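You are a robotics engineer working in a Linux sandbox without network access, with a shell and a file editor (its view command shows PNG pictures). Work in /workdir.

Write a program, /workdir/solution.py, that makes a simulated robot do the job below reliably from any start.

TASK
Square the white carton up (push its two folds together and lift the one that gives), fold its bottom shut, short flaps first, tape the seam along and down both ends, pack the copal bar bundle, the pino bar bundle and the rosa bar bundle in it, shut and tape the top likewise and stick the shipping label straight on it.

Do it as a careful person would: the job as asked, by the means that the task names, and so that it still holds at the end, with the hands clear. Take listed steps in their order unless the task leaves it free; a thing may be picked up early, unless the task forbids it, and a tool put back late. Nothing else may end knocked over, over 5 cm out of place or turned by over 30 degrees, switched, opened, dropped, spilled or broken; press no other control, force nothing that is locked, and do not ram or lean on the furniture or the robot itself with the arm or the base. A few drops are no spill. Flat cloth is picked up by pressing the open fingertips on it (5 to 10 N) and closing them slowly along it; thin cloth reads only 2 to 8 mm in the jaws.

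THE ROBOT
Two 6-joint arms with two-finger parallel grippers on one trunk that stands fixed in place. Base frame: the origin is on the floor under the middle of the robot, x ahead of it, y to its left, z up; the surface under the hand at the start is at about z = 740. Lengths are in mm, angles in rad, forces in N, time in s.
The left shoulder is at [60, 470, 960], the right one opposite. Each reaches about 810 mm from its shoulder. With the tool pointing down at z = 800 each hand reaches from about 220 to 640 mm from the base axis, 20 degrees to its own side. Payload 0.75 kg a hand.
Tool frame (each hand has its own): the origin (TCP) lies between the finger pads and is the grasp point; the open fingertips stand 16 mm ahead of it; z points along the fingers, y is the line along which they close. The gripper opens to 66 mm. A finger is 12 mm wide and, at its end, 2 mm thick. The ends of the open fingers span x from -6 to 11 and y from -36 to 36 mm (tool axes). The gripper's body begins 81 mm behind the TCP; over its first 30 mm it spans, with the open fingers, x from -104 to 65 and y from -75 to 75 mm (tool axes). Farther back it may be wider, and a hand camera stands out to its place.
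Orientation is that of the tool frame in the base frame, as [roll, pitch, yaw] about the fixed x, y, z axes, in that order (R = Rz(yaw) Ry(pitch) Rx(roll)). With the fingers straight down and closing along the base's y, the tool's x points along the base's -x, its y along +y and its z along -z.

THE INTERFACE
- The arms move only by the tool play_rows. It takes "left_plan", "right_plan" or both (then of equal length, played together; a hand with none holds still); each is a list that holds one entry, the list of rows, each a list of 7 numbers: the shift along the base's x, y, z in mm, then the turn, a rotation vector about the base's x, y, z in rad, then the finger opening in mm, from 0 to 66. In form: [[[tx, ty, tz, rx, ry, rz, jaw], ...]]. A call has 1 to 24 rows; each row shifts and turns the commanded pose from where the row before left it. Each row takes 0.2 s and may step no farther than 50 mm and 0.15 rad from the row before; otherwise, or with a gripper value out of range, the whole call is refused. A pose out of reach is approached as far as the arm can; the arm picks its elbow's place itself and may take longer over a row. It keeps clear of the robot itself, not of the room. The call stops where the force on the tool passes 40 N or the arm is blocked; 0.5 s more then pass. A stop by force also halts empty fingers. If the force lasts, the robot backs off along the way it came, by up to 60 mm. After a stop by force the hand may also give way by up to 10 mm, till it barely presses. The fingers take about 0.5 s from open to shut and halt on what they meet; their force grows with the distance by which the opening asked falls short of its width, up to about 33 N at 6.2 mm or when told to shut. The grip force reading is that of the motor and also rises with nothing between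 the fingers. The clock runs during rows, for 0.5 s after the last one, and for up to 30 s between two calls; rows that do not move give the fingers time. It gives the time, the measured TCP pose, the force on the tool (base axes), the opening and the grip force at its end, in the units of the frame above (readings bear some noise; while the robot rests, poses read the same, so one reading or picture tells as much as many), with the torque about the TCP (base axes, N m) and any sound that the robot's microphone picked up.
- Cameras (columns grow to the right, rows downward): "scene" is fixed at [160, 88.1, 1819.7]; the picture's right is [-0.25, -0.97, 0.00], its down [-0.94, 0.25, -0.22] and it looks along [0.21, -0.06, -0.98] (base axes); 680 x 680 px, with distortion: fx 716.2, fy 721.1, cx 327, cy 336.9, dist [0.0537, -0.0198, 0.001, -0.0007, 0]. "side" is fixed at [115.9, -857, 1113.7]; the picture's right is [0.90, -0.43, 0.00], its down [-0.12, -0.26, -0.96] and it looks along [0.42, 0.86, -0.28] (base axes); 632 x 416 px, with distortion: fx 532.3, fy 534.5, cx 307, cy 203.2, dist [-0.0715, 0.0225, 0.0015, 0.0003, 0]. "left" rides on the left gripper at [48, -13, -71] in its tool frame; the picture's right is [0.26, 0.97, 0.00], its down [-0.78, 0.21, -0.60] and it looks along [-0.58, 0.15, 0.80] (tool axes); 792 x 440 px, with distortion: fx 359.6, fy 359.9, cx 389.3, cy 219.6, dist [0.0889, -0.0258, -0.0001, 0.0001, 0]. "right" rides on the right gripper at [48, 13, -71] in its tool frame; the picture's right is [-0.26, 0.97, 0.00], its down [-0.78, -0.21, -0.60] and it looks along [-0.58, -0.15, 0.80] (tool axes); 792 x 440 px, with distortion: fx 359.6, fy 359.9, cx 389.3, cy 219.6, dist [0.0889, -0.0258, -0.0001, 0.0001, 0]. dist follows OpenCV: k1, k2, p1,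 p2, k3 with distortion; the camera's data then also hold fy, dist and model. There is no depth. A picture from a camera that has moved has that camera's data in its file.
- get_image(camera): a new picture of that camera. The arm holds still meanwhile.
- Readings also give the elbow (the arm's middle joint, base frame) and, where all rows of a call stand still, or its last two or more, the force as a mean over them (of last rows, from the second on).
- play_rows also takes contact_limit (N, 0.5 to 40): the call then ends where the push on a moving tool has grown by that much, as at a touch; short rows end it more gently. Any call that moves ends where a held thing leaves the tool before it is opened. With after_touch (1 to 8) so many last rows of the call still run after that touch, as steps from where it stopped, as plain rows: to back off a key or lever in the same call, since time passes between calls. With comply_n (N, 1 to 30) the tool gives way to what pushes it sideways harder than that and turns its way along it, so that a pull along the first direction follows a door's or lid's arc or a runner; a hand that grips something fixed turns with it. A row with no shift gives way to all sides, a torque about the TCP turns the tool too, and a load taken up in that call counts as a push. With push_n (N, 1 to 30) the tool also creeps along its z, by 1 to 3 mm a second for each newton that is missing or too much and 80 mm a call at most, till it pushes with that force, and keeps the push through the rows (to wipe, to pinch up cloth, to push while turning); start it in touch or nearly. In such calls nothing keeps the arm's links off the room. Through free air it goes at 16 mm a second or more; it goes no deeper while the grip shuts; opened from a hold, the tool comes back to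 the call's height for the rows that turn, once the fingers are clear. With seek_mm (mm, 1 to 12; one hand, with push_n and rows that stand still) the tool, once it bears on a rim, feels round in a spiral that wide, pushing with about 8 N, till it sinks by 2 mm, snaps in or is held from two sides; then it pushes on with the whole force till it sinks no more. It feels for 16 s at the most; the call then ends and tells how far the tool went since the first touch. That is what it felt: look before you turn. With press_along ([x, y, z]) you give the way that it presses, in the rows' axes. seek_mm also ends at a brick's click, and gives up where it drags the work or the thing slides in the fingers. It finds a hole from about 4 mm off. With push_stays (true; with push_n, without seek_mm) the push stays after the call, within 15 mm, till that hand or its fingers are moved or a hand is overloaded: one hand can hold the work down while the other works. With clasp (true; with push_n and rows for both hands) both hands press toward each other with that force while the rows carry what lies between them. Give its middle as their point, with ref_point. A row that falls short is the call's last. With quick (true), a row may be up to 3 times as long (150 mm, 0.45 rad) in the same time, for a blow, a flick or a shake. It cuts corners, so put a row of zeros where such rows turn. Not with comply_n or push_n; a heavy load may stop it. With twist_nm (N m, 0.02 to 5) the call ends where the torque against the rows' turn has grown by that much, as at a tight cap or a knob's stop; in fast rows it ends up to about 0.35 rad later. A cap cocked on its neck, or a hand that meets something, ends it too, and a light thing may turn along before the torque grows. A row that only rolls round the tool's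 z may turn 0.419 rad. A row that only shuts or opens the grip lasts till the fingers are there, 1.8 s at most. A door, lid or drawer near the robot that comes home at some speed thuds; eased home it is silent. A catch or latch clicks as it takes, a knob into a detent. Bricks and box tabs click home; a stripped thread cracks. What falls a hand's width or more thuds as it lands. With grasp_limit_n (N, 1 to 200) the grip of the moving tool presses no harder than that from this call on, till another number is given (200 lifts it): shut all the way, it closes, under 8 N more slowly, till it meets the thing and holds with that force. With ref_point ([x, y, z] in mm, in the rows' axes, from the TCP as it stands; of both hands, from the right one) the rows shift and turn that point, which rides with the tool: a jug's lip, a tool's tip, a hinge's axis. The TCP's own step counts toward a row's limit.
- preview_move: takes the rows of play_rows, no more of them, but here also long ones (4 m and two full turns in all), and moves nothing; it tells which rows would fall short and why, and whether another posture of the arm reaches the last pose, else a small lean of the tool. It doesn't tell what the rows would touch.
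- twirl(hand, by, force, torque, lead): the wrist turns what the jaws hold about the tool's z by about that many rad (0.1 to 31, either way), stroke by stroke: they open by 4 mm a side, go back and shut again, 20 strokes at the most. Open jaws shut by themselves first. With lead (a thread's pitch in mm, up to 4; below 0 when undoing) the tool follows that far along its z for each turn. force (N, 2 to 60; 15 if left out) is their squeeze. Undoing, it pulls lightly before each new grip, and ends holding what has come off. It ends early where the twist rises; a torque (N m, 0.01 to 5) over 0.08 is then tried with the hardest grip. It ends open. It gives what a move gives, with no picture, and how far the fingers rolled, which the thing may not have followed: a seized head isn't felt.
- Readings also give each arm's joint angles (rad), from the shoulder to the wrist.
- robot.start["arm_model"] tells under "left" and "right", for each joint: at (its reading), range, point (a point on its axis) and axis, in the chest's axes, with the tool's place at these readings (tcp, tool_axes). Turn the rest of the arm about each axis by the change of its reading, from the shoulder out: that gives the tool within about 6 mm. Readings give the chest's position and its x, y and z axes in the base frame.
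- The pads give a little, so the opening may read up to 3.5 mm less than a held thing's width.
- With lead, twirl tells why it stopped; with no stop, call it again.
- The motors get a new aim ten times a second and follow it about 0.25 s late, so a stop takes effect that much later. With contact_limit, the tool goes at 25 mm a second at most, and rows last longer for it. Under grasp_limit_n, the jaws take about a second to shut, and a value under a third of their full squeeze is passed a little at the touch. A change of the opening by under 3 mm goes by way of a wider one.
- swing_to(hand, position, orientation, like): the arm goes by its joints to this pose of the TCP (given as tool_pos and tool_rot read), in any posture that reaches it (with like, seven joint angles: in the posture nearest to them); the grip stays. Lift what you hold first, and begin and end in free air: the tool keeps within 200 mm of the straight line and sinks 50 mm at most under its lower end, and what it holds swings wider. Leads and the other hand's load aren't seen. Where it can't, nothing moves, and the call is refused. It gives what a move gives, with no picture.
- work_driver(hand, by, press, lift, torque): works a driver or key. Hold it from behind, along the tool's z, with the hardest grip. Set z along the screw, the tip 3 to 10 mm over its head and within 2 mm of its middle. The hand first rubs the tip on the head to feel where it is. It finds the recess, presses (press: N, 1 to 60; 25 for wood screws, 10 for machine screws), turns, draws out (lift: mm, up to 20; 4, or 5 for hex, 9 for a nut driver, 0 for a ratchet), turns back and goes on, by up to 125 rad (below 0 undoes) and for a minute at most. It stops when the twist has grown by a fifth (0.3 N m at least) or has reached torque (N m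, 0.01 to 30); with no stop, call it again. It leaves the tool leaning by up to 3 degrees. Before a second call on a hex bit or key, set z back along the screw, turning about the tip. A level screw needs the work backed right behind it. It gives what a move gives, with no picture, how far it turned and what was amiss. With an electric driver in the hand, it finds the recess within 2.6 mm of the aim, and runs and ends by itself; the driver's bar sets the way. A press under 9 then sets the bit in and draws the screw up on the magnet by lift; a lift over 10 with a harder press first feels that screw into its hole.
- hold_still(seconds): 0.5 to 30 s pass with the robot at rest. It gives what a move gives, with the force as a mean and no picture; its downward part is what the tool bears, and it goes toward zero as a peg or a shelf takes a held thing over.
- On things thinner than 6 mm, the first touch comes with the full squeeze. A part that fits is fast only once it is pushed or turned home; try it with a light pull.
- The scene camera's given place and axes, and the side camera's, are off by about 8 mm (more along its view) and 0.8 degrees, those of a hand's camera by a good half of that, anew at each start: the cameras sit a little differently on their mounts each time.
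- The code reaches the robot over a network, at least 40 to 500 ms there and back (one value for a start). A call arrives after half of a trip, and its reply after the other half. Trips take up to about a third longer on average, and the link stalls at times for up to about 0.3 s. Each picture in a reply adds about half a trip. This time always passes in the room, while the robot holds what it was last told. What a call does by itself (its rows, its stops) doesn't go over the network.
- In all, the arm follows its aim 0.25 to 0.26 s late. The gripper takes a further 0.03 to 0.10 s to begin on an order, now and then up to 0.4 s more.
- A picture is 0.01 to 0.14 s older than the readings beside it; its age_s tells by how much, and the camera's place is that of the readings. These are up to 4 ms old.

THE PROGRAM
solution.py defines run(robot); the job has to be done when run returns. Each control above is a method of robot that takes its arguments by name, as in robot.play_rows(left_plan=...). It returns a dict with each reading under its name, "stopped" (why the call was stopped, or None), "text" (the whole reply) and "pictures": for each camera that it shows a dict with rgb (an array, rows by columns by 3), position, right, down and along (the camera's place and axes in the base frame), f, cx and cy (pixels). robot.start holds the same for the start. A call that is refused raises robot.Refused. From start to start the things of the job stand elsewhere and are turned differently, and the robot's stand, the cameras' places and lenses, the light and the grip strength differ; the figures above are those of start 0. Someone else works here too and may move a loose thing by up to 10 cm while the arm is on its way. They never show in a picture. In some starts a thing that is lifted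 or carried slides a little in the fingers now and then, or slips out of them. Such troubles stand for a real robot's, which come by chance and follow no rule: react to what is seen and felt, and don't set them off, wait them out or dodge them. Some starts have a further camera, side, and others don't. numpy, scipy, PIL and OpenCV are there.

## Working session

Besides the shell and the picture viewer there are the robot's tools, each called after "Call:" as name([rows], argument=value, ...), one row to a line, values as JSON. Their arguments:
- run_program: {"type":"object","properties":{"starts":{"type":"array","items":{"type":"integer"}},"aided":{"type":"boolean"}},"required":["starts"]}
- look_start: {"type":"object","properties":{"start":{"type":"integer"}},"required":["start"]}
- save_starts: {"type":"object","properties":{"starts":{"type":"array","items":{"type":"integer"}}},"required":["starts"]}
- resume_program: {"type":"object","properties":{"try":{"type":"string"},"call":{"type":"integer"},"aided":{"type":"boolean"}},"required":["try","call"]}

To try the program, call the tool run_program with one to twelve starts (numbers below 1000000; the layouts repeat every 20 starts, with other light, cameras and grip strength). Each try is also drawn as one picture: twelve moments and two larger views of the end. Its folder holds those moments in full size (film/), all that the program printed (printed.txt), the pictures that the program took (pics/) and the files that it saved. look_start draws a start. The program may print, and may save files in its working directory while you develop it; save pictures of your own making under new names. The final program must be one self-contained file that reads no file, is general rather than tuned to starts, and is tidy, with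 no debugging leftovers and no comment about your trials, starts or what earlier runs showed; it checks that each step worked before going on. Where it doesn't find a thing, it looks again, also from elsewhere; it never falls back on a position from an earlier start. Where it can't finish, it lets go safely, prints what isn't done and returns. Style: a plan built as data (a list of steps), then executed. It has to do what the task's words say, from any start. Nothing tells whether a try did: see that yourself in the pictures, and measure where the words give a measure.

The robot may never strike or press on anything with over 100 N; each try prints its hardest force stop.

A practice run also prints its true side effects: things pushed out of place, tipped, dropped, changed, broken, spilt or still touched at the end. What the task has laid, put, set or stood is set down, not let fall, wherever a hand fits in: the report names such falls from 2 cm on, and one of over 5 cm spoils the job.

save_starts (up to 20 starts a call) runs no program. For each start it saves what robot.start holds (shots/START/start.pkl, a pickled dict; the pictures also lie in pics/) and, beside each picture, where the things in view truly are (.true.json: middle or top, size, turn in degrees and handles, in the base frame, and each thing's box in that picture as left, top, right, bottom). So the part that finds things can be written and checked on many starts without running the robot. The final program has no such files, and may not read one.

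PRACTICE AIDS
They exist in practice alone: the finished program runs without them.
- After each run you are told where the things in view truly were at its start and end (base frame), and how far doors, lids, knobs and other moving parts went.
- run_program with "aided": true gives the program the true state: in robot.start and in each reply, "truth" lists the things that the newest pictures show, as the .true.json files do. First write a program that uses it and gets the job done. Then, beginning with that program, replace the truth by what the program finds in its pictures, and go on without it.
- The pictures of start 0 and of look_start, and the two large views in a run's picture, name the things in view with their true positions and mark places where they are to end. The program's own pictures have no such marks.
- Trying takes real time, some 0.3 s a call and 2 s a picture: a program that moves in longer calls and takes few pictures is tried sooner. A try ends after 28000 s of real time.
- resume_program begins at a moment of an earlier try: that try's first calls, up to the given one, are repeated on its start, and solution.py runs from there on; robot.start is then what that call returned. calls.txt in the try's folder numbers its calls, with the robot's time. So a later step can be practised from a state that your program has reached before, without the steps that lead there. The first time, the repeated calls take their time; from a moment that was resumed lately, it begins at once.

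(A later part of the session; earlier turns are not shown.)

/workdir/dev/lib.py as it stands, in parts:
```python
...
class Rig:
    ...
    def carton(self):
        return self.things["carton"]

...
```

Call:
run_program(starts=[40,41,42,43,44,45], aided=true)

```text
start 40: the program ran to its end; ended at 277 s after 151 calls; force stops 0; side effects: none; picture: runs/064_start40/film.png
truly, at the start (base frame, mm): white carton middle [482.0, -105.0, 742.0], turned -108.0 degrees; copal bar bundle middle [363.0, 85.0, 753.0], turned -87.0 degrees; white carton inside top [442.0, -92.0, 808.0], turned -108.0 degrees; pino bar bundle middle [363.0, 147.0, 753.0], turned -90.0 degrees; rosa bar bundle middle [348.0, 311.0, 753.0], turned 173.0 degrees; shipping label middle [501.0, 129.0, 815.0], turned -88.0 degrees; white carton back bottom flap middle [364.0, -203.0, 750.0], turned to 0.0 degrees (shut 90.0, open 0.0); white carton front bottom flap middle [405.0, -79.0, 742.0], turned to 0.0 degrees (shut 90.0, open 0.0); white carton left bottom flap middle [421.0, -42.0, 748.0], turned to 0.0 degrees (shut 90.0, open 0.0); white carton back wall middle [441.0, -228.0, 750.0], turned to 178.0 degrees (shut 90.0, open 0.0); white carton right bottom flap middle [355.0, -242.0, 744.0], turned to -0.0 degrees (shut 90.0, open 0.0); white carton left wall middle [495.0, -67.0, 748.0], turned to 2.0 degrees (shut 90.0, open 0.0); white carton right wall middle [429.0, -267.0, 744.0], turned to 2.0 degrees (shut 90.0, open 0.0); white carton back top flap middle [519.0, -254.0, 750.0], turned to 0.0 degrees (shut 90.0, open 0.0); white carton front top flap middle [559.0, -130.0, 742.0], turned to 0.0 degrees (shut 90.0, open 0.0); white carton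 left top flap middle [568.0, -91.0, 748.0], turned to 0.0 degrees (shut 90.0, open 0.0)
truly, at the end (base frame, mm): white carton middle [378.0, -103.0, 742.0], turned -81.0 degrees; copal bar bundle middle [476.0, 249.0, 753.0], turned -90.0 degrees; white carton inside top [336.0, -110.0, 808.0], turned -81.0 degrees; pino bar bundle middle [363.0, 147.0, 753.0], turned -90.0 degrees; rosa bar bundle middle [348.0, 311.0, 753.0], turned 173.0 degrees; shipping label middle [501.0, 129.0, 815.0], turned -88.0 degrees; white carton back bottom flap middle [316.0, -244.0, 750.0], turned to 0.2 degrees (shut 90.0, open 0.0); white carton right bottom flap middle [326.0, -283.0, 744.0], turned to 0.3 degrees (shut 90.0, open 0.0); white carton back wall middle [397.0, -232.0, 750.0], turned to 178.0 degrees (shut 90.0, open 0.0); white carton left bottom flap middle [295.0, -75.0, 748.0], turned to 0.0 degrees (shut 90.0, open 0.0); white carton front bottom flap middle [297.0, -115.0, 742.0], turned to 0.0 degrees (shut 90.0, open 0.0); white carton right wall middle [403.0, -272.0, 744.0], turned to 2.0 degrees (shut 90.0, open 0.0); white carton left wall middle [372.0, -64.0, 748.0], turned to 2.0 degrees (shut 90.0, open 0.0); white carton left top flap middle [448.0, -52.0, 748.0], turned to 0.0 degrees (shut 90.0, open 0.0); white carton back top flap middle [477.0, -220.0, 750.0], turned to 0.2 degrees (shut 90.0, open 0.0); label feeder middle [539.0, 131.0, 777.0], turned -88.0 degrees
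truly, parts that move: white carton back bottom flap turns from 90 (shut) to 0 (open) degrees: 0 at the start, 0 to 0.2 on the way, 0.2 at the end; white carton front bottom flap turns from 90 (shut) to 0 (open) degrees: 0 at the start, 0 to 0.1 on the way, 0 at the end; white carton left bottom flap turns from 90 (shut) to 0 (open) degrees: 0 at the start, 0 to 0 on the way, 0 at the end; white carton back wall turns from 90 (shut) to 0 (open) degrees: 178 at the start, 178 to 178 on the way, 178 at the end; white carton right bottom flap turns from 90 (shut) to 0 (open) degrees: -0 at the start, -0 to 0.3 on the way, 0.3 at the end; white carton left wall turns from 90 (shut) to 0 (open) degrees: 2 at the start, 2 to 2 on the way, 2 at the end; white carton right wall turns from 90 (shut) to 0 (open) degrees: 2 at the start, 2 to 2 on the way, 2 at the end; white carton back top flap turns from 90 (shut) to 0 (open) degrees: 0 at the start, 0 to 0.2 on the way, 0.2 at the end

start 41: the program ran to its end; ended at 922 s after 522 calls; force stops 0; side effects: none; picture: runs/064_start41/film.png
truly, at the start (base frame, mm): white carton middle [391.0, -100.0, 742.0], turned -114.0 degrees; copal bar bundle middle [405.0, 73.0, 753.0], turned -89.0 degrees; white carton inside top [352.0, -83.0, 808.0], turned -114.0 degrees; pino bar bundle middle [351.0, 158.0, 753.0], turned -96.0 degrees; rosa bar bundle middle [362.0, 300.0, 753.0], turned 138.0 degrees; shipping label middle [544.0, 186.0, 815.0], turned -104.0 degrees; white carton left bottom flap middle [336.0, -32.0, 748.0], turned to 0.0 degrees (shut 90.0, open 0.0); white carton left wall middle [407.0, -64.0, 748.0], turned to 2.0 degrees (shut 90.0, open 0.0); white carton front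 bottom flap middle [316.0, -67.0, 742.0], turned to 0.0 degrees (shut 90.0, open 0.0); white carton left top flap middle [478.0, -95.0, 748.0], turned to 0.0 degrees (shut 90.0, open 0.0); white carton back bottom flap middle [264.0, -186.0, 750.0], turned to 0.0 degrees (shut 90.0, open 0.0); white carton front top flap middle [465.0, -133.0, 742.0], turned to 0.0 degrees (shut 90.0, open 0.0); white carton back wall middle [338.0, -219.0, 750.0], turned to 178.0 degrees (shut 90.0, open 0.0); white carton right bottom flap middle [251.0, -225.0, 744.0], turned to -0.0 degrees (shut 90.0, open 0.0); white carton back top flap middle [412.0, -252.0, 750.0], turned to 0.0 degrees (shut 90.0, open 0.0); white carton right wall middle [322.0, -256.0, 744.0], turned to 2.0 degrees (shut 90.0, open 0.0)
truly, at the end (base frame, mm): white carton middle [268.0, -229.0, 790.0], turned 126.0 degrees; shipping label middle [300.0, -205.0, 840.0], turned -144.0 degrees; red tape gun middle [430.0, -470.0, 769.0], turned -13.0 degrees; white carton left top flap middle [364.0, -249.0, 833.0], turned to 91.4 degrees (shut 90.0, open 0.0); white carton left wall middle [384.0, -276.0, 790.0], turned to 88.2 degrees (shut 90.0, open 0.0); white carton front top flap middle [295.0, -210.0, 838.0], turned to 90.3 degrees (shut 90.0, open 0.0); clear sliding lid middle [365.0, 718.0, 749.0], turned -90.0 degrees; white carton back top flap middle [348.0, -168.0, 838.0], turned to 90.2 degrees (shut 90.0, open 0.0); white carton front bottom flap middle [295.0, -210.0, 742.0], turned to 90.0 degrees (shut 90.0, open 0.0); canela bar bundle middle [535.0, 713.0, 757.0], turned 0.0 degrees; white carton right top flap middle [279.0, -128.0, 834.0], turned to 89.9 degrees (shut 90.0,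 open 0.0); white carton back wall middle [375.0, -148.0, 790.0], turned to 91.8 degrees (shut 90.0, open 0.0)
truly, parts that move: white carton left bottom flap turns from 90 (shut) to 0 (open) degrees: 0 at the start, -0.9 to 151.1 on the way, 89.7 at the end; white carton left wall turns from 90 (shut) to 0 (open) degrees: 2 at the start, 2 to 135 on the way, 88.2 at the end; white carton front bottom flap turns from 90 (shut) to 0 (open) degrees: 0 at the start, -0.7 to 90.4 on the way, 90 at the end; white carton left top flap turns from 90 (shut) to 0 (open) degrees: 0 at the start, 0 to 151.8 on the way, 91.4 at the end; white carton back bottom flap turns from 90 (shut) to 0 (open) degrees: 0 at the start, -0.1 to 90.4 on the way, 90 at the end; white carton front top flap turns from 90 (shut) to 0 (open) degrees: 0 at the start, -76.3 to 90.4 on the way, 90.3 at the end; white carton back wall turns from 90 (shut) to 0 (open) degrees: 178 at the start, 45 to 178 on the way, 91.8 at the end; white carton right bottom flap turns from 90 (shut) to 0 (open) degrees: -0 at the start, -1.1 to 134.9 on the way, 89.7 at the end

start 42: the program ran to its end; ended at 592 s after 266 calls; force stops 0; side effects: none; picture: runs/064_start42/film.png
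truly, at the start (base frame, mm): white carton middle [399.0, -104.0, 742.0], turned -87.0 degrees; copal bar bundle middle [290.0, 90.0, 753.0], turned -89.0 degrees; white carton inside top [357.0, -106.0, 808.0], turned -87.0 degrees; pino bar bundle middle [289.0, 142.0, 753.0], turned -90.0 degrees; rosa bar bundle middle [345.0, 267.0, 753.0], turned 101.0 degrees; shipping label middle [472.0, 112.0, 815.0], turned -87.0 degrees; white carton left bottom flap middle [319.0, -68.0, 748.0], turned to 0.0 degrees (shut 90.0, open 0.0); white carton front bottom flap middle [317.0, -108.0, 742.0], turned to 0.0 degrees (shut 90.0, open 0.0); white carton left wall middle [397.0, -64.0, 748.0], turned to 2.0 degrees (shut 90.0, open 0.0); label feeder middle [510.0, 113.0, 777.0], turned -87.0 degrees; white carton back bottom flap middle [323.0, -238.0, 750.0], turned to 0.0 degrees (shut 90.0, open 0.0); white carton left top flap middle [474.0, -61.0, 748.0], turned to 0.0 degrees (shut 90.0, open 0.0); white carton back wall middle [405.0, -234.0, 750.0], turned to 178.0 degrees (shut 90.0, open 0.0); white carton front top flap middle [480.0, -101.0, 742.0], turned to 0.0 degrees (shut 90.0, open 0.0); white carton right bottom flap middle [329.0, -278.0, 744.0], turned to -0.0 degrees (shut 90.0, open 0.0); white carton right wall middle [406.0, -274.0, 744.0], turned to 2.0 degrees (shut 90.0, open 0.0)
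truly, at the end (base frame, mm): white carton middle [431.0, -100.0, 854.0], turned 131.0 degrees; copal bar bundle middle [302.0, 339.0, 753.0], turned 90.0 degrees; white carton inside top [381.0, -144.0, 896.0], turned 131.0 degrees; pino bar bundle middle [289.0, 142.0, 753.0], turned -90.0 degrees; rosa bar bundle middle [345.0, 267.0, 753.0], turned 101.0 degrees; shipping label middle [472.0, 112.0, 815.0], turned -87.0 degrees; white carton right bottom flap middle [334.0, -88.0, 898.0], turned to 89.8 degrees (shut 90.0, open 0.0); white carton right wall middle [312.0, -64.0, 854.0], turned to 91.1 degrees (shut 90.0, open 0.0); white carton back bottom flap middle [357.0, -168.0, 902.0], turned to 90.2 degrees (shut 90.0, open 0.0); white carton back wall middle [332.0, -189.0, 854.0], turned to 88.9 degrees (shut 90.0, open 0.0); white carton front bottom flap middle [406.0, -122.0, 902.0], turned to 90.0 degrees (shut 90.0, open 0.0); white carton left bottom flap middle [429.0, -201.0, 898.0], turned to 89.8 degrees (shut 90.0, open 0.0); white carton right top flap middle [312.0, -64.0, 777.0], turned to 0.0 degrees (shut 90.0, open 0.0); white carton left wall middle [451.0, -226.0, 854.0], turned to 91.1 degrees (shut 90.0, open 0.0); white carton back top flap middle [332.0, -189.0, 773.0], turned to 0.8 degrees (shut 90.0, open 0.0); white carton front top flap middle [431.0, -100.0, 773.0], turned to 1.1 degrees (shut 90.0, open 0.0)
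truly, parts that move: white carton left bottom flap turns from 90 (shut) to 0 (open) degrees: 0 at the start, -0.6 to 147.2 on the way, 89.8 at the end; white carton front bottom flap turns from 90 (shut) to 0 (open) degrees: 0 at the start, -1.3 to 90 on the way, 90 at the end; white carton left wall turns from 90 (shut) to 0 (open) degrees: 2 at the start, 2 to 135 on the way, 91.1 at the end; white carton back bottom flap turns from 90 (shut) to 0 (open) degrees: 0 at the start, -0.8 to 90.4 on the way, 90.2 at the end; white carton left top flap turns from 90 (shut) to 0 (open) degrees: 0 at the start, 0 to 0 on the way, -0 at the end; white carton back wall turns from 90 (shut) to 0 (open) degrees: 178 at the start, 45 to 178 on the way, 88.9 at the end; white carton front top flap turns from 90 (shut) to 0 (open) degrees: 0 at the start, -3.2 to 9.2 on the way, 1.1 at the end; white carton right bottom flap turns from 90 (shut) to 0 (open) degrees: -0 at the start, -0 to 134.5 on the way, 89.8 at the end

start 43: the program ran to its end; ended at 466 s after 247 calls; force stops 0; side effects: order carton back bottom is still touched; order carton front bottom is still touched; order gun is still touched; picture: runs/064_start43/film.png
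truly, at the start (base frame, mm): copal bar bundle middle [278.0, 36.0, 753.0], turned -90.0 degrees; white carton inside top [219.0, -126.0, 808.0], turned -86.0 degrees; pino bar bundle middle [299.0, 100.0, 753.0], turned -88.0 degrees; rosa bar bundle middle [351.0, 265.0, 753.0], turned -164.0 degrees; shipping label middle [474.0, 120.0, 815.0], turned -52.0 degrees; white carton left top flap middle [336.0, -77.0, 748.0], turned to 0.0 degrees (shut 90.0, open 0.0); white carton front top flap middle [342.0, -117.0, 742.0], turned to 0.0 degrees (shut 90.0, open 0.0); white carton left wall middle [258.0, -83.0, 748.0], turned to 2.0 degrees (shut 90.0, open 0.0); white carton back top flap middle [351.0, -247.0, 750.0], turned to 0.0 degrees (shut 90.0, open 0.0); white carton left bottom flap middle [181.0, -88.0, 748.0], turned to 0.0 degrees (shut 90.0, open 0.0); white carton back wall middle [270.0, -252.0, 750.0], turned to 178.0 degrees (shut 90.0, open 0.0); white carton front bottom flap middle [180.0, -128.0, 742.0], turned to 0.0 degrees (shut 90.0, open 0.0); white carton back bottom flap middle [189.0, -258.0, 750.0], turned to 0.0 degrees (shut 90.0, open 0.0); label feeder middle [504.0, 143.0, 777.0], turned -52.0 degrees; leaflet middle [666.0, -202.0, 873.0], turned -92.0 degrees
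truly, at the end (base frame, mm): white carton middle [430.0, -101.0, 854.0], turned 130.0 degrees; copal bar bundle middle [495.0, 280.0, 753.0], turned -89.0 degrees; white carton inside top [379.0, -143.0, 896.0], turned 130.0 degrees; pino bar bundle middle [278.0, 220.0, 753.0], turned -180.0 degrees; rosa bar bundle middle [351.0, 265.0, 753.0], turned -164.0 degrees; shipping label middle [474.0, 120.0, 815.0], turned -52.0 degrees; white carton right bottom flap middle [334.0, -88.0, 898.0], turned to 90.0 degrees (shut 90.0, open 0.0); white carton front bottom flap middle [404.0, -122.0, 902.0], turned to 89.9 degrees (shut 90.0, open 0.0); white carton back bottom flap middle [356.0, -169.0, 902.0], turned to 90.4 degrees (shut 90.0, open 0.0); red tape gun middle [491.0, -297.0, 1078.0], turned -8.0 degrees; white carton right wall middle [312.0, -63.0, 854.0], turned to 92.3 degrees (shut 90.0, open 0.0); white carton back wall middle [331.0, -190.0, 854.0], turned to 87.7 degrees (shut 90.0, open 0.0); white carton left bottom flap middle [426.0, -203.0, 897.0], turned to 91.2 degrees (shut 90.0, open 0.0); white carton right top flap middle [312.0, -63.0, 776.0], turned to 0.2 degrees (shut 90.0, open 0.0); white carton left wall middle [449.0, -228.0, 854.0], turned to 92.3 degrees (shut 90.0, open 0.0); white carton front top flap middle [431.0, -100.0, 773.0], turned to -2.1 degrees (shut 90.0, open 0.0)
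truly, parts that move: white carton left top flap turns from 90 (shut) to 0 (open) degrees: 0 at the start, 0 to 0 on the way, -0 at the end; white carton front top flap turns from 90 (shut) to 0 (open) degrees: 0 at the start, -2.7 to 7 on the way, -2.1 at the end; white carton left wall turns from 90 (shut) to 0 (open) degrees: 2 at the start, 2 to 135 on the way, 92.3 at the end; white carton back top flap turns from 90 (shut) to 0 (open) degrees: 0 at the start, -0.2 to 6.2 on the way, 6.1 at the end; white carton left bottom flap turns from 90 (shut) to 0 (open) degrees: 0 at the start, -1.2 to 151.2 on the way, 91.2 at the end; white carton back wall turns from 90 (shut) to 0 (open) degrees: 178 at the start, 45 to 178 on the way, 87.7 at the end; white carton front bottom flap turns from 90 (shut) to 0 (open) degrees: 0 at the start, -1.2 to 89.9 on the way, 89.9 at the end; white carton back bottom flap turns from 90 (shut) to 0 (open) degrees: 0 at the start, -1.1 to 90.4 on the way, 90.4 at the end

start 44: the program ran to its end; ended at 582 s after 315 calls; force stops 0; side effects: none; picture: runs/064_start44/film.png
truly, at the start (base frame, mm): white carton middle [377.0, -93.0, 742.0], turned -88.0 degrees; copal bar bundle middle [352.0, 61.0, 753.0], turned -81.0 degrees; white carton inside top [335.0, -95.0, 808.0], turned -88.0 degrees; pino bar bundle middle [299.0, 151.0, 753.0], turned -110.0 degrees; rosa bar bundle middle [296.0, 290.0, 753.0], turned 119.0 degrees; shipping label middle [471.0, 183.0, 815.0], turned -72.0 degrees; white carton left bottom flap middle [298.0, -56.0, 748.0], turned to 0.0 degrees (shut 90.0, open 0.0); white carton left wall middle [376.0, -53.0, 748.0], turned to 2.0 degrees (shut 90.0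, open 0.0); white carton front bottom flap middle [296.0, -96.0, 742.0], turned to 0.0 degrees (shut 90.0, open 0.0); white carton left top flap middle [453.0, -50.0, 748.0], turned to 0.0 degrees (shut 90.0, open 0.0); white carton front top flap middle [459.0, -90.0, 742.0], turned to 0.0 degrees (shut 90.0, open 0.0); white carton back wall middle [383.0, -223.0, 750.0], turned to 178.0 degrees (shut 90.0, open 0.0); white carton back bottom flap middle [302.0, -226.0, 750.0], turned to 0.0 degrees (shut 90.0, open 0.0); white carton back top flap middle [464.0, -219.0, 750.0], turned to 0.0 degrees (shut 90.0, open 0.0); label feeder middle [507.0, 195.0, 777.0], turned -72.0 degrees; white carton right bottom flap middle [307.0, -266.0, 744.0], turned to -0.0 degrees (shut 90.0, open 0.0)
truly, at the end (base frame, mm): white carton middle [418.0, -77.0, 854.0], turned 93.0 degrees; copal bar bundle middle [307.0, 365.0, 753.0], turned -66.0 degrees; white carton inside top [351.0, -80.0, 896.0], turned 93.0 degrees; pino bar bundle middle [427.0, 277.0, 753.0], turned -66.0 degrees; rosa bar bundle middle [296.0, 290.0, 753.0], turned 119.0 degrees; shipping label middle [473.0, 181.0, 815.0], turned -72.0 degrees; white carton right bottom flap middle [348.0, -8.0, 898.0], turned to 90.0 degrees (shut 90.0, open 0.0); white carton left bottom flap middle [354.0, -155.0, 897.0], turned to 91.2 degrees (shut 90.0, open 0.0); white carton right wall middle [345.0, 25.0, 854.0], turned to 91.2 degrees (shut 90.0, open 0.0); white carton back bottom flap middle [318.0, -85.0, 902.0], turned to 90.0 degrees (shut 90.0, open 0.0); white carton left wall middle [357.0, -188.0, 854.0], turned to 91.2 degrees (shut 90.0, open 0.0); white carton back wall middle [284.0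, -87.0, 854.0], turned to 88.8 degrees (shut 90.0, open 0.0); white carton front bottom flap middle [385.0, -78.0, 902.0], turned to 90.3 degrees (shut 90.0, open 0.0); white carton right top flap middle [345.0, 25.0, 776.0], turned to 0.1 degrees (shut 90.0, open 0.0); white carton left top flap middle [356.0, -187.0, 776.0], turned to 1.4 degrees (shut 90.0, open 0.0); white carton back top flap middle [285.0, -87.0, 773.0], turned to 1.5 degrees (shut 90.0, open 0.0)
truly, parts that move: white carton left bottom flap turns from 90 (shut) to 0 (open) degrees: 0 at the start, -0.9 to 151.6 on the way, 91.2 at the end; white carton left wall turns from 90 (shut) to 0 (open) degrees: 2 at the start, 2 to 135 on the way, 91.2 at the end; white carton front bottom flap turns from 90 (shut) to 0 (open) degrees: 0 at the start, -1.4 to 90.4 on the way, 90.3 at the end; white carton left top flap turns from 90 (shut) to 0 (open) degrees: 0 at the start, 0 to 3 on the way, 1.4 at the end; white carton front top flap turns from 90 (shut) to 0 (open) degrees: 0 at the start, 0 to 16.9 on the way, 6.2 at the end; white carton back wall turns from 90 (shut) to 0 (open) degrees: 178 at the start, 45 to 178 on the way, 88.8 at the end; white carton back bottom flap turns from 90 (shut) to 0 (open) degrees: 0 at the start, -1 to 90.4 on the way, 90 at the end; white carton back top flap turns from 90 (shut) to 0 (open) degrees: 0 at the start, 0 to 6.4 on the way, 1.5 at the end

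start 45: the program ran to its end; ended at 1049 s after 502 calls; force stops 0; side effects: none; picture: runs/064_start45/film.png
truly, at the start (base frame, mm): white carton middle [458.0, -217.0, 742.0], turned -88.0 degrees; copal bar bundle middle [446.0, -15.0, 753.0], turned -82.0 degrees; white carton inside top [416.0, -218.0, 808.0], turned -88.0 degrees; pino bar bundle middle [480.0, 94.0, 753.0], turned -90.0 degrees; rosa bar bundle middle [429.0, 204.0, 753.0], turned -79.0 degrees; shipping label middle [627.0, 58.0, 815.0], turned -96.0 degrees; white carton back bottom flap middle [380.0, -349.0, 750.0], turned to 0.0 degrees (shut 90.0, open 0.0); white carton back wall middle [461.0, -347.0, 750.0], turned to 178.0 degrees (shut 90.0, open 0.0); white carton front bottom flap middle [376.0, -219.0, 742.0], turned to 0.0 degrees (shut 90.0, open 0.0); white carton left bottom flap middle [379.0, -179.0, 748.0], turned to 0.0 degrees (shut 90.0, open 0.0); white carton left wall middle [456.0, -177.0, 748.0], turned to 2.0 degrees (shut 90.0, open 0.0); white carton right bottom flap middle [385.0, -389.0, 744.0], turned to -0.0 degrees (shut 90.0, open 0.0); white carton right wall middle [463.0, -387.0, 744.0], turned to 2.0 degrees (shut 90.0, open 0.0); white carton back top flap middle [543.0, -344.0, 750.0], turned to 0.0 degrees (shut 90.0, open 0.0); white carton front top flap middle [539.0, -215.0, 742.0], turned to 0.0 degrees (shut 90.0, open 0.0); white carton left top flap middle [534.0, -175.0, 748.0], turned to 0.0 degrees (shut 90.0, open 0.0)
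truly, at the end (base frame, mm): white carton middle [504.0, -110.0, 790.0], turned 120.0 degrees; copal bar bundle middle [521.0, -101.0, 760.0], turned -150.0 degrees; white carton inside top [562.0, -77.0, 748.0], turned 120.0 degrees; pino bar bundle middle [603.0, -56.0, 760.0], turned -150.0 degrees; rosa bar bundle middle [563.0, -80.0, 760.0], turned -151.0 degrees; shipping label middle [627.0, 58.0, 815.0], turned -96.0 degrees; white carton front top flap middle [500.0, -112.0, 871.0], turned to -6.9 degrees (shut 90.0, open 0.0); white carton right top flap middle [525.0, -16.0, 837.0], turned to 84.8 degrees (shut 90.0, open 0.0); white carton right wall middle [510.0, 14.0, 790.0], turned to 92.2 degrees (shut 90.0, open 0.0); white carton back top flap middle [600.0, -62.0, 859.0], turned to 50.8 degrees (shut 90.0, open 0.0); white carton left top flap middle [600.0, -143.0, 833.0], turned to 91.9 degrees (shut 90.0, open 0.0); white carton left wall middle [616.0, -172.0, 790.0], turned to 92.2 degrees (shut 90.0, open 0.0); white carton back wall middle [622.0, -49.0, 790.0], turned to 87.8 degrees (shut 90.0, open 0.0); white carton front bottom flap middle [533.0, -94.0, 742.0], turned to 89.8 degrees (shut 90.0, open 0.0); label feeder middle [664.0, 54.0, 777.0], turned -96.0 degrees; white carton left bottom flap middle [601.0, -143.0, 746.0], turned to 89.6 degrees (shut 90.0, open 0.0)
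truly, parts that move: white carton back bottom flap turns from 90 (shut) to 0 (open) degrees: 0 at the start, 0 to 90.5 on the way, 89.8 at the end; white carton back wall turns from 90 (shut) to 0 (open) degrees: 178 at the start, 45 to 178 on the way, 87.8 at the end; white carton front bottom flap turns from 90 (shut) to 0 (open) degrees: 0 at the start, -1 to 90.1 on the way, 89.8 at the end; white carton left bottom flap turns from 90 (shut) to 0 (open) degrees: 0 at the start, -1 to 151.8 on the way, 89.6 at the end; white carton left wall turns from 90 (shut) to 0 (open) degrees: 2 at the start, 2 to 135 on the way, 92.2 at the end; white carton right bottom flap turns from 90 (shut) to 0 (open) degrees: -0 at the start, -1 to 134.4 on the way, 89.6 at the end; white carton right wall turns from 90 (shut) to 0 (open) degrees: 2 at the start, 2 to 135 on the way, 92.2 at the end; white carton back top flap turns from 90 (shut) to 0 (open) degrees: 0 at the start, -65.5 to 90.4 on the way, 50.8 at the end
```

```bash
cd /workdir/dev && ./o 064_start41 170; ./o 064_start40 170
```

```text
04:14
--- 064_start41
=0 calibrate #0 0s [391 -100 -114]
=1 survey #32 51s
survey z0.8 front 228.0
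=2 make_room #34 51s [395 -105 -114]
=3 make_room #34 51s
=4 make_room #34 51s
see copal #37 [412 68 0] s[8] moved[2 0 0] err[1 1 -1 0]
choose lay [480 260 25] m15 0s
see copal #42 [411 69 0] s[7,7] moved[-1 1 0] err[0 1 -1 0]
#46 play_rows | l [462 185 860] F[-2 1 0] w0 | r [321 -502 1050] F[0 0 0] w66
!! Could not lay the copal bundle aside: a move was cut short (stopped in row 8 (left hand): the held thing left the tool; the commanded pose is now the measured one).
see carton #57 [395 -105 -114] s[9] moved[0 1 0] err[0 0 1 0]
=4 make_room #57 102s
see copal #60 [403 66 -4] s[4,8] moved[2 -3 -4] err[1 0 -1 0]
choose lay [480 260 25] m15 0s
see copal #65 [402 67 -4] s[7,7] moved[-1 1 0] err[0 1 -1 0]
grip copal #73 meant[0 0 14]/10.0/-0.0 seen[1 0 14]/9.4/0.0 true[1 2 14]/10.0/0.0 s[7] w33.1
see copal #80 [481 261 24] s[8] moved[1 1 -1] err[0 2 -1 -1]
=5 bring #80 124s
=6 square_up #80 124s
see carton #86 [395 -105 -115] s[9] moved[0 0 0] err[0 0 0 0]
floors {'l': 0.9,'r': 0.8}
see carton #106 [387 -122 -115] k0 z70 o92 f[0 0 0 0] s[8] moved[-8 -17 0] err[0 1 1 0 0 0 0 0 0]
=7 stand_up #106 167s [387 -123 -114] k-0 z69 o91 f[0 0 0 0]
choose work [368 -150 -42] m10 0s
see carton #112 [387 -122 -115] k0 z70 o91 f[0 0 0 0] s[8] moved[0 0 0] err[0 1 2 0 0 0 0 0 0]
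LOST carton #134 [1,2,2,2,2,2,1,0,2,1,2,0] [410 -123 -110] k-0 z69 o91 f[1 0 0 0]
!! Could not stand the carton bottom up: the carton does not stand bottom up.
see carton #148 [410 -122 -110] k-0 z70 o92 f[1 0 0 0] s[8] moved[0 1 0] err[0 1 1 0 0 0 0 0 0]
=7 stand_up #148 227s [410 -123 -110] k-0 z69 o91 f[1 0 0 0]
choose work [368 -150 -42] m10 0s
see carton #154 [410 -122 -110] k-0 z71 o92 f[1 0 0 0] s[7,3] moved[0 0 0] err[0 1 2 0 1 0 0 0 0]
see carton #164 [381 -179 -22] k-90 z115 o86 f[-1 1 1 0] s[7,7] moved[11 2 5] err[-1 1 1 0 0 -2 2 -1 0]
=8 bring #164 257s [382 -180 -21] k-90 z114 o86 f[1 -1 2 0]
choose work [368 -150 -42] m10 0s
see carton #171 [381 -179 -21] k-90 z115 o86 f[-1 1 3 -1] s[6,2] moved[0 0 1] err[-1 1 1 0 0 -2 2 2 -1]
see carton #181 [375 -147 -40] k-90 z114 o88 f[-3 2 3 -1] s[7,1] moved[7 3 2] err[-1 1 0 0 0 -2 2 1 0]
choose work [368 -150 -42] m10 0s
see carton #188 [375 -147 -40] k-90 z115 o88 f[-3 2 4 -3] s[7,2] moved[0 0 0] err[0 1 1 0 0 -2 2 2 -3]
see carton #198 [376 -151 -41] k-89 z115 o87 f[-3 2 2 -1] s[7,1] moved[8 -1 1] err[0 1 1 0 0 -2 2 1 0]
=9 fold_short_flaps #198 313s [377 -152 -40] k-90 z114 o87 f[-1 0 2 -1]
see carton #211 [377 -150 -40] k-90 z114 o88 f[-2 79 2 89] s[8] moved[0 1 1] err[-1 1 0 0 0 -2 -1 1 -2]
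=10 fold_long_flaps #211 350s [377 -151 -39] k-90 z114 o88 f[-1 81 0 91]
see carton #222 [379 -153 -47] k-89 z114 o90 f[90 90 90 90] s[8] moved[3 -3 -7] err[0 2 0 0 0 0 0 0 -1]
=11 take_gun #222 374s [379 -154 -46] k-90 z114 o90 f[90 90 90 91]
see gun #227 [339 -468 -14] s[8] moved[-1 0 0] err[-2 0 2 1]
=12 tape_seam #232 392s
grip gun #239 meant[46 0 -17]/49.0/0.0 seen[46 -1 -19]/49.4/-0.1 true[46 -3 -17]/49.3/-0.6 s[6] w21.8 roller err[0 -4 1]
heard #240 {'rip': 2}
heard #241 {'rip': 2}
heard #244 {'rip': 3}
heard #245 {'rip': 2}
heard #246 {'snap': 1}
=13 return_gun #248 429s [379 -153 -46] k-90 z114 o90 f[90 90 90 91]
see gun #256 [337 -468 -14] s[8] moved[-3 0 0] err[-1 1 2 0]
=14 check_tape #256 444s
see carton #262 [379 -152 -46] k-89 z114 o90 f[90 90 90 90] s[8] moved[-1 1 1] err[0 1 1 0 0 0 0 0 -1]
=15 bring #262 450s
choose work [350 -110 -62] m11 0s
see carton #270 [350 -112 -61] k-89 z114 o90 f[90 90 90 90] s[7,7] moved[0 -2 1] err[0 1 0 0 0 0 0 0 -1]
=16 turn_over #270 465s [350 -112 -61] k-90 z114 o90 f[90 90 90 91]
see carton #278 [350 -112 -61] k-89 z114 o90 f[90 90 90 90] s[7,7] moved[0 0 0] err[0 1 0 0 0 0 0 0 -1]
choose work [347 -82 -62] m7 1s
see carton #288 [354 -113 -92] k87 z52 o89 f[-4 -1 -1 16] s[7,7] moved[4 -2 -1] err[0 2 -2 0 -1 -4 -1 -1 -1]
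see carton #293 [354 -113 -92] k87 z52 o89 f[-5 0 -1 16] s[7,7] moved[0 0 0] err[0 2 -1 -1 -1 -5 0 0 -2]
see carton #305 [342 -86 -62] k89 z51 o90 f[2 1 0 12] s[7,7] moved[-5 -4 0] err[0 0 1 0 0 3 1 2 4]
=17 bring #305 521s [342 -86 -62] k90 z50 o90 f[-1 0 -1 8]
=18 spread_long_flaps #305 521s
see carton #316 [341 -86 -62] k90 z51 o90 f[-45 2 -48 11] s[7,3] moved[0 0 -1] err[0 1 1 0 0 2 2 2 3]
=19 pack #316 546s [341 -86 -63] k90 z50 o90 f[-47 0 -50 8]
see copal #322 [482 262 24] s[7,7] moved[1 1 0] err[0 3 -1 -1]
grip copal #330 meant[0 0 14]/20.0/-0.0 seen[-1 0 14]/20.9/-0.0 true[-1 -2 14]/20.0/-0.0 s[7] w33.1
see carton #336 [339 -86 -62] k89 z51 o90 f[-49 1 -47 11] s[8] moved[-2 0 1] err[0 0 1 0 0 -2 1 3 3]
=20 pack #336 574s [339 -86 -62] k90 z50 o90 f[-47 0 -50 8]
see pino #341 [356 155 -6] s[8] moved[-1 1 0] err[-2 2 0 0]
grip pino #349 meant[0 0 14]/20.0/0.0 seen[-3 0 12]/20.0/0.0 true[-5 2 11]/20.0/0.0 s[7] w33.1
see carton #355 [339 -87 -62] k89 z51 o89 f[-50 1 -48 11] s[8] moved[0 -1 0] err[0 0 1 0 -1 -3 1 2 3]
=21 part_bundles #355 599s
see carton #362 [340 -86 -62] k89 z51 o89 f[-50 1 -47 23] s[7,2] moved[0 1 0] err[0 0 1 0 0 -3 1 3 15] BAD
=22 pack #362 609s
see rosa #367 [370 296 48] s[7,8] moved[1 2 0] err[1 1 -1 0]
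grip rosa #375 meant[0 0 14]/20.0/0.0 seen[-3 0 15]/21.2/0.0 true[-4 0 15]/20.0/-0.0 s[7] w33.1
see carton #381 [339 -86 -62] k89 z51 o89 f[-49 2 -47 11] s[8] moved[0 0 0] err[0 0 1 0 0 -2 2 3 3]
=23 bring #381 636s
choose work [368 -168 -48] m11 1s
see carton #387 [339 -85 -62] k89 z50 o89 f[-50 2 -46 10] s[7,6] moved[0 1 0] err[1 2 0 0 0 -2 2 4 2]
see carton #396 [367 -169 -48] k90 z50 o90 f[-45 0 -47 7] s[7,7] moved[-1 -1 0] err[0 1 0 0 0 2 -2 3 2]
=24 fold_short_flaps #396 658s [367 -171 -48] k90 z50 o90 f[-47 2 -50 5]
see carton #409 [370 -170 -47] k90 z51 o90 f[-45 79 -48 90] s[8] moved[2 0 0] err[0 1 1 0 0 2 -2 3 -1]
=25 fold_long_flaps #409 694s [370 -171 -47] k90 z50 o90 f[-47 80 -50 92]
see carton #420 [350 -176 -59] k90 z51 o88 f[90 90 90 90] s[6,6] moved[-20 -6 -12] err[-1 1 1 0 0 46 2 33 -2] BAD
=26 take_gun #420 718s [350 -177 -59] k90 z50 o88 f[44 88 57 92]
see gun #425 [337 -468 -14] s[8] moved[0 0 0] err[-2 1 2 0]
=27 tape_seam #430 738s [349 -177 -59] k90 z50 o88 f[44 88 57 92]
plan tape the seam (0,-45,48) m-24 r.reach[77]q2=1.3
!! Could not tape the top: there is no room to tape the seam.
see gun #439 [333 -469 -14] s[8] moved[-7 -1 0] err[-1 1 2 0]
see carton #447 [336 -184 -57] k90 z51 o88 f[41 85 59 90] s[7,7] moved[-14 -7 2] err[-1 1 0 0 0 -3 -1 42 -2] BAD
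=23 bring #447 767s [337 -185 -57] k90 z50 o88 f[44 86 17 92]
=24 fold_short_flaps #447 767s
=25 fold_long_flaps #447 767s
see carton #457 [325 -193 -55] k90 z51 o88 f[90 90 90 90] s[7,7] moved[-12 -8 3] err[0 1 1 0 0 0 0 1 -2]
=26 take_gun #457 789s [326 -195 -54] k90 z50 o88 f[90 90 90 92]
see gun #462 [333 -469 -14] s[8] moved[0 0 0] err[-1 1 2 0]
=27 tape_seam #467 808s
grip gun #474 meant[46 -1 -19]/49.4/-0.1 seen[42 -1 -21]/50.2/-0.4 true[42 -3 -18]/50.1/-0.7 s[6] w21.8 roller err[0 -3 3]
heard #475 {'rip': 1}
heard #476 {'rip': 2}
heard #479 {'rip': 3}
heard #480 {'rip': 2}
heard #481 {'rip': 1,'snap': 2}
=28 return_gun #483 845s [326 -194 -54] k90 z50 o88 f[90 90 90 91]
see gun #491 [335 -469 -14] s[8] moved[-5 -1 0] err[-1 1 2 0]
=29 check_tape #491 860s
see carton #497 [325 -193 -54] k90 z51 o88 f[91 90 90 90] s[7,7] moved[0 0 0] err[-1 1 1 0 -1 0 0 0 -2]
=30 bring #497 865s
=31 stick_label #497 865s
see feeder #503 [587 169 -15] s[8] moved[0 -1 -1] err[0 -1 0 -1]
see carton #519 [324 -192 -55] k90 z51 o88 f[91 90 90 90] s[7,7] moved[-1 1 0] err[-1 1 1 0 0 1 0 0 -2]
!! The carton is packed,taped and labelled.
END [325 -193 -55] k90 z50 o88 f[90 90 90 91] low [90 90 90 90] copal[4 -47 8]/0/0 pino[2 48 8]/0/0 rosa[4 0 8]/0/0 label[1 -27 100]/0/0
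END #522 922s real 1661 cpu 65
04:14
--- 064_start40
=0 calibrate #0 0s [482 -105 -108]
=1 survey #32 61s
survey z0.8 front 232.0
=2 make_room #34 61s [487 -106 -108]
=3 make_room #34 61s
=4 make_room #34 61s
see copal #37 [369 85 3] s[8] moved[2 1 0] err[2 1 0 0]
choose lay [480 245 0] m12 1s
see copal #42 [369 84 2] s[8] moved[-1 0 -1] err[1 0 0 -1]
grip copal #50 meant[0 0 14]/10.0/0.0 seen[1 0 14]/10.5/-0.0 true[2 -1 14]/10.0/-0.0 s[7] w33.1
see copal #57 [478 249 0] s[7,7] moved[-2 4 0] err[-2 0 -1 0]
=5 bring #57 115s [487 -105 -108]
choose work [369 -100 -88] m10 1s
see carton #63 [487 -105 -108] s[9] moved[-1 0 0] err[0 0 0 0]
see carton #72 [372 -96 -89] s[9] moved[3 4 -1] err[0 1 2 0]
=6 square_up #72 137s [372 -96 -89]
see carton #78 [372 -96 -89] s[8] moved[0 0 0] err[0 0 1 0]
floors {'l': -0.3,'r': 1.2}
#88 play_rows | l [363 23 740] F[0 0 4] w0 | r [391 -294 868] F[2 1 0] w0
!! Could not square the carton: a move was cut short (stopped in row 14 (right hand): the arm was blocked; the commanded pose is now the measured one).
see carton #99 [387 -94 -84] s[9] moved[15 2 4] err[0 1 2 0]
=5 bring #99 182s [387 -95 -84]
=6 square_up #99 182s
see carton #105 [387 -95 -84] s[8] moved[0 0 0] err[0 0 2 0]
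floors {'l': -0.6,'r': 3.0}
LOST carton #137 [2,2,2,1,1,2,2,2,1,2,2,2] [383 -104 -81]
!! Could not square the carton: the carton is not square.
see carton #151 [383 -103 -81] s[9] moved[0 1 0] err[0 1 2 0]
!! Not done: square the carton; stand the carton bottom up; place the carton to shut its bottom; fold the short bottom flaps; fold the long bottom flaps; take the tape gu
END [382 -104 -81] low [0 0 0 0] copal[-334 149 0]/82/0 pino[-250 22 0]/82/0 rosa[-414 32 0]/-15/0 label[-212 156 75]/84/0
END #151 274s real 386 cpu 35
```

View /workdir/runs/064_start41/film.png

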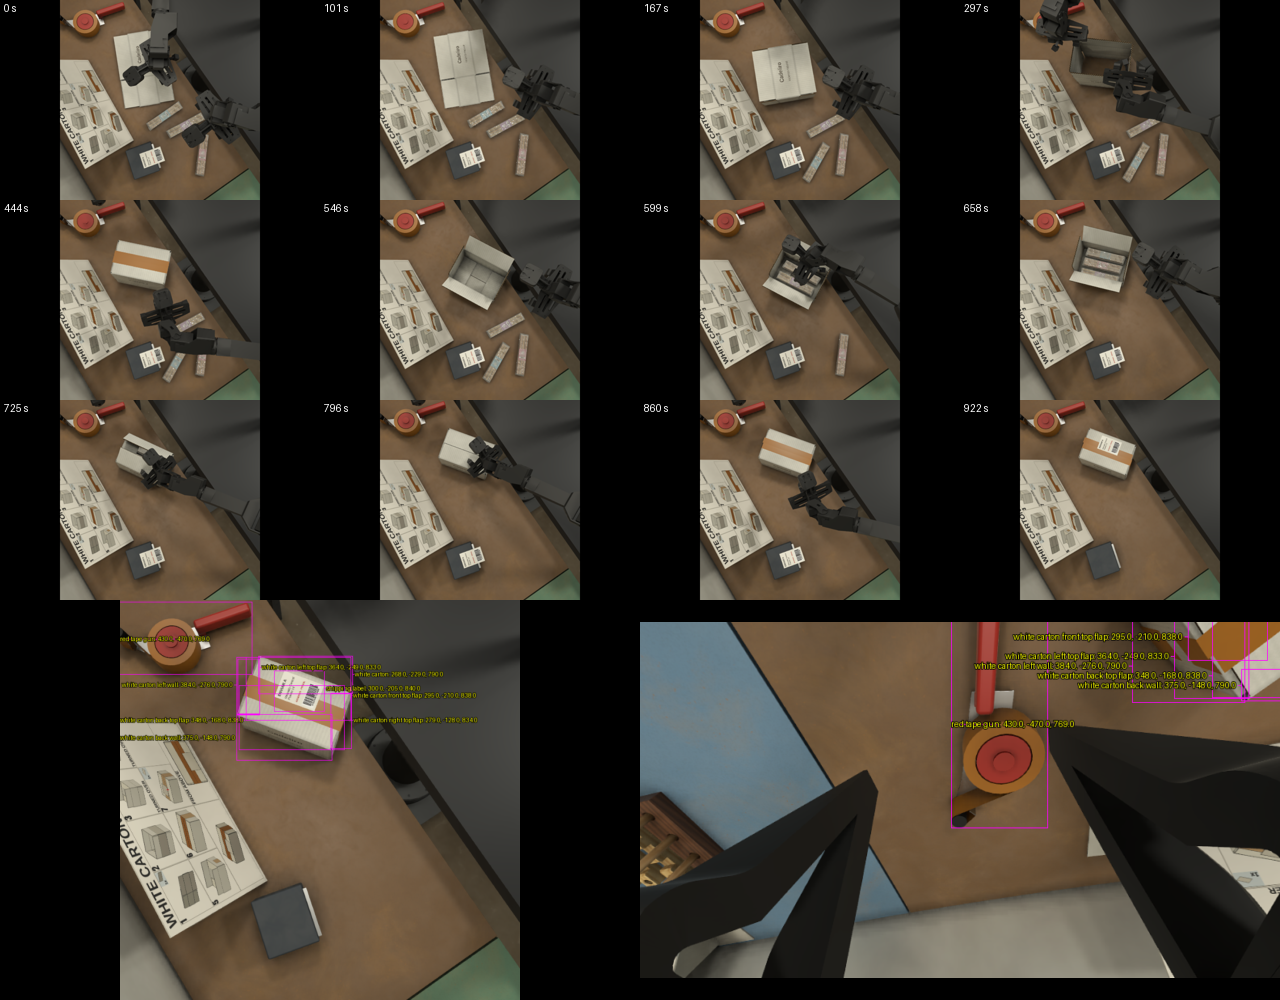

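```bash
cd /workdir/dev; cat > p <<'E'
#!/bin/bash
# p RUN [width]: short logs: hides good 'see' lines
./o $1 ${2:-170} | awk '/^see/ && !/BAD/ && !/carton.* k/ {next} /^choose|^grip (copal|pino|rosa)|=[0-4] |^survey/ {next} {print}' | sed 's/ err\[[-0-9 ]*\]$//; s/the commanded pose is now the measured one//; s/see carton/sc/'
E
chmod +x p; for s in 42 43 44; do ./p 064_start$s; done
```

```text
04:14
--- 064_start42
=5 bring #59 145s [393 -111 -88]
=6 square_up #73 165s [390 -157 -88]
floors {'l': -0.6,'r': -2.1}
sc #100 [390 -174 -87] k0 z69 o92 f[0 0 0 0] s[8] moved[0 -16 1]
=7 stand_up #100 217s [389 -174 -87] k-0 z69 o91 f[0 0 0 0]
sc #106 [389 -173 -87] k0 z71 o91 f[0 0 0 0] s[7,7] moved[0 1 0]
sc #116 [400 -177 -23] k-90 z114 o87 f[-2 -5 1 1] s[7,2] moved[6 3 4]
=8 bring #116 252s [399 -177 -23] k-90 z114 o87 f[0 1 0 0]
sc #123 [400 -177 -23] k-90 z116 o88 f[-2 0 1 -3] s[5,2] moved[0 0 0]
sc #133 [374 -153 -43] k-90 z116 o89 f[2 -5 2 3] s[7,1] moved[6 -3 -1]
=9 fold_short_flaps #133 285s [373 -154 -43] k-90 z114 o88 f[-1 0 0 -1]
sc #146 [376 -155 -43] k-89 z115 o89 f[2 84 0 89] s[7,2] moved[2 -2 0]
=10 fold_long_flaps #146 325s [375 -156 -42] k-90 z114 o89 f[-1 81 -1 89]
sc #157 [375 -157 -50] k-89 z115 o92 f[90 90 89 90] s[8] moved[0 -2 -7]
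=11 take_gun #157 353s [375 -158 -50] k-90 z114 o91 f[88 90 88 90]
=12 tape_seam #167 376s [374 -157 -50] k-90 z114 o91 f[88 90 89 90]
grip gun #174 meant[46 0 -17]/49.0/0.0 seen[47 -1 -14]/52.4/-0.2 true[49 1 -15]/53.7/-0.6 s[5] w21.8 roller
heard #175 {'rip': 2}
heard #176 {'rip': 2}
heard #179 {'rip': 3}
heard #180 {'rip': 1}
heard #181 {'snap': 1}
=13 return_gun #183 417s [376 -154 -50] k-90 z114 o91 f[90 90 90 90]
=14 check_tape #191 433s
sc #197 [377 -154 -50] k-89 z114 o91 f[90 90 89 90] s[7,7] moved[2 4 0]
!! Could not check the tape on the bottom: the tape has gaps.
sc #206 [377 -153 -50] k-89 z114 o92 f[90 90 89 90] s[7,7] moved[0 1 0]
=8 bring #206 457s
=9 fold_short_flaps #206 457s
=10 fold_long_flaps #206 457s
sc #217 [377 -153 -50] k-89 z115 o92 f[90 90 89 90] s[8] moved[0 0 0]
=11 take_gun #217 486s [376 -153 -50] k-90 z114 o91 f[90 90 90 90]
=12 tape_seam #227 508s [376 -152 -50] k-90 z114 o91 f[90 90 90 90]
grip gun #234 meant[47 -1 -14]/52.4/-0.2 seen[46 -1 -11]/51.6/-0.4 true[49 0 -15]/54.0/-0.4 s[5] w21.8 roller
heard #235 {'rip': 2}
heard #236 {'rip': 2}
heard #239 {'rip': 3}
heard #240 {'rip': 2}
heard #241 {'snap': 1}
=13 return_gun #243 550s [376 -151 -50] k-90 z114 o91 f[90 90 90 90]
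=14 check_tape #251 567s
sc #257 [377 -151 -50] k-89 z115 o90 f[90 90 89 90] s[8] moved[0 2 0]
!! Could not check the tape on the bottom: the tape has gaps.
sc #266 [377 -151 -50] k-89 z114 o92 f[90 90 89 90] s[8] moved[0 1 0]
!! Not done: check the tape on the bottom; place the carton to turn it over; turn the carton over; place the carton to pack it; spread the long top flaps; pack the copal 
END [376 -151 -50] k-90 z114 o91 f[90 90 90 90] low [1 0 1 0] copal[-419 255 0]/49/0 pino[-278 117 0]/49/0 rosa[-336 241 0]/60/0 label[-136 236 75]/52/0
END #266 590s real 927 cpu 61
04:14
--- 064_start43
#74 play_rows | l [285 34 797] F[1 0 0] w0 | r [194 -152 1057] F[-1 -1 0] w66
!! Could not lay the copal bundle aside: a move was cut short (stopped in row 4 (left hand): the held thing left the tool; ).
=5 bring #114 190s
=6 square_up #129 211s [383 -135 -88]
floors {'l': 0.8,'r': -0.4}
sc #155 [382 -152 -87] k0 z69 o91 f[0 0 0 0] s[6,6] moved[-2 -18 0]
=7 stand_up #155 261s [382 -154 -88] k-0 z69 o91 f[0 0 0 0]
sc #161 [383 -153 -88] k0 z68 o92 f[0 0 0 0] s[5,5] moved[1 -1 -1]
sc #171 [379 -180 -22] k-89 z112 o87 f[0 1 8 -2] s[6,3] moved[8 2 5]
=8 bring #171 294s [380 -180 -22] k-90 z114 o87 f[0 0 0 0]
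sc #178 [377 -179 -22] k-88 z109 o87 f[1 5 9 -7] s[5,1] moved[-2 1 0] err[-3 1 -5 0 1 1 5 9 -7] BAD
sc #188 [379 -151 -39] k-90 z113 o87 f[-2 0 -1 -1] s[6,1] moved[11 -1 3]
sc #194 [374 -154 -39] k-87 z109 o87 f[-9 3 9 -5] s[5,1] moved[-5 -3 0]
sc #204 [379 -150 -43] k-90 z112 o88 f[-3 -1 0 -1] s[6,2] moved[11 0 -1]
=9 fold_short_flaps #204 357s [380 -152 -43] k-90 z114 o88 f[-1 -1 0 -1]
sc #217 [380 -149 -43] k-90 z113 o88 f[-1 80 -1 89] s[6,1] moved[1 2 0]
=10 fold_long_flaps #217 396s [380 -150 -43] k-90 z114 o89 f[-1 81 -1 91]
sc #228 [380 -147 -50] k-89 z113 o94 f[90 90 90 90] s[6,6] moved[0 2 -7]
=11 take_gun #228 424s [382 -150 -51] k-90 z114 o92 f[90 90 90 91]
=12 tape_seam #239 452s [381 -150 -51] k-90 z114 o92 f[90 90 90 91]
EXC ValueError('einstein sum subscripts string contains too many subscripts for operand 0') ['tape_seam:hold = grip_on(rig,right,"gun",gun.hold,(8,3,8,0,5,1),rig.ar',"gri
END [381 -150 -51] k-90 z114 o92 f[90 90 90 91] low [-2 0 6 0] copal[-254 360 0]/51/0 pino[-346 155 0]/-40/0 rosa[-334 240 0]/-24/0 label[-144 242 75]/88/0
END #247 464s real 635 cpu 44
04:14
--- 064_start44
=5 bring #80 128s
=6 square_up #80 128s
floors {'l': 1.0,'r': 0.0}
sc #106 [388 -117 -88] k0 z70 o91 f[0 0 0 0] s[8] moved[-2 -21 0]
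=7 stand_up #106 174s [389 -118 -88] k-0 z69 o91 f[0 0 0 0]
sc #112 [388 -118 -88] k0 z70 o91 f[0 0 0 0] s[8] moved[0 0 0]
sc #122 [380 -189 -21] k-90 z114 o86 f[1 -4 -1 -1] s[7,7] moved[11 -8 6]
=8 bring #122 205s [381 -189 -20] k-90 z114 o86 f[0 0 1 0]
sc #129 [379 -189 -21] k-90 z115 o86 f[3 0 -2 -2] s[6,2] moved[0 0 0]
sc #139 [379 -149 -41] k-90 z114 o87 f[-1 -2 -2 0] s[7,7] moved[11 1 1]
sc #145 [378 -150 -40] k-90 z114 o87 f[1 0 -3 -3] s[6,0] moved[-1 0 0]
sc #155 [379 -153 -42] k-90 z114 o87 f[-1 -3 -2 1] s[7,7] moved[11 -3 0]
=9 fold_short_flaps #155 268s [380 -153 -42] k-90 z114 o87 f[-1 -1 1 0]
sc #168 [380 -154 -42] k-90 z114 o88 f[0 80 -2 91] s[8] moved[1 -1 0]
=10 fold_long_flaps #168 306s [381 -155 -42] k-90 z114 o88 f[-1 81 -1 92]
sc #179 [385 -152 -50] k-88 z113 o91 f[90 90 90 90] s[7,7] moved[4 2 -8]
=11 take_gun #179 332s [386 -153 -49] k-90 z114 o91 f[90 90 90 92]
=12 tape_seam #189 353s [385 -153 -49] k-90 z114 o91 f[90 90 90 92]
grip gun #196 meant[46 0 -17]/49.0/0.0 seen[45 -2 -20]/50.7/-0.0 true[45 -4 -14]/49.6/-0.8 s[6] w21.7 roller
heard #197 {'rip': 1}
heard #198 {'rip': 2}
heard #201 {'rip': 3}
heard #202 {'rip': 2}
heard #203 {'snap': 1}
=13 return_gun #205 391s [387 -151 -49] k-90 z114 o91 f[90 90 90 91]
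=14 check_tape #213 407s
sc #219 [385 -151 -49] k-89 z114 o91 f[90 90 90 90] s[8] moved[1 1 1]
=15 bring #219 413s
sc #228 [351 -110 -63] k-89 z114 o91 f[91 90 90 90] s[7,7] moved[1 0 -1]
=16 turn_over #228 431s [352 -110 -62] k-90 z114 o91 f[90 90 90 91]
sc #236 [351 -109 -63] k-90 z113 o92 f[90 90 91 90] s[7,7] moved[0 1 0]
sc #246 [356 -103 -75] k89 z48 o92 f[0 -3 0 2] s[7,6] moved[6 7 18] err[1 -7 -66 -1 1 -90 -93 -90 -89] BAD
sc #251 [353 -96 -74] k-90 z114 o92 f[90 90 90 91] s[8] moved[-1 0 0]
sc #263 [352 -96 -74] k-89 z114 o91 f[91 90 90 91] s[8] moved[5 -14 -6]
!! Could not turn the carton over: the carton does not stand top up.
sc #272 [352 -96 -74] k-89 z114 o91 f[91 90 91 91] s[8] moved[0 0 0]
=16 turn_over #272 504s [354 -96 -74] k-90 z114 o91 f[90 90 90 91]
sc #279 [354 -95 -74] k-90 z114 o92 f[91 90 91 91] s[8] moved[1 1 0]
sc #289 [375 -83 -87] k87 z51 o90 f[6 0 -4 -3] s[6,6] moved[21 12 -12] err[-10 0 -65 0 -1 -84 -90 -95 -94] BAD
sc #294 [381 -83 -86] k-85 z116 o91 f[90 90 90 91] s[8] moved[-3 0 0]
sc #306 [362 -85 -87] k-90 z114 o91 f[91 90 90 91] s[8] moved[15 -3 -13]
!! Could not turn the carton over: the carton does not stand top up.
sc #315 [362 -85 -87] k-89 z114 o91 f[91 90 90 91] s[8] moved[0 0 0]
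!! Not done: turn the carton over; place the carton to pack it; spread the long top flaps; pack the copal bundle; pack the pino bundle; part the packed bundles; pack the 
END [364 -85 -87] k-90 z114 o91 f[90 90 90 91] low [6 0 2 1] copal[-448 -20 0]/-69/0 pino[-354 95 0]/-69/0 rosa[-374 -35 0]/-64/0 label[-256 136 75]/-75/0
END #315 581s real 867 cpu 47
```

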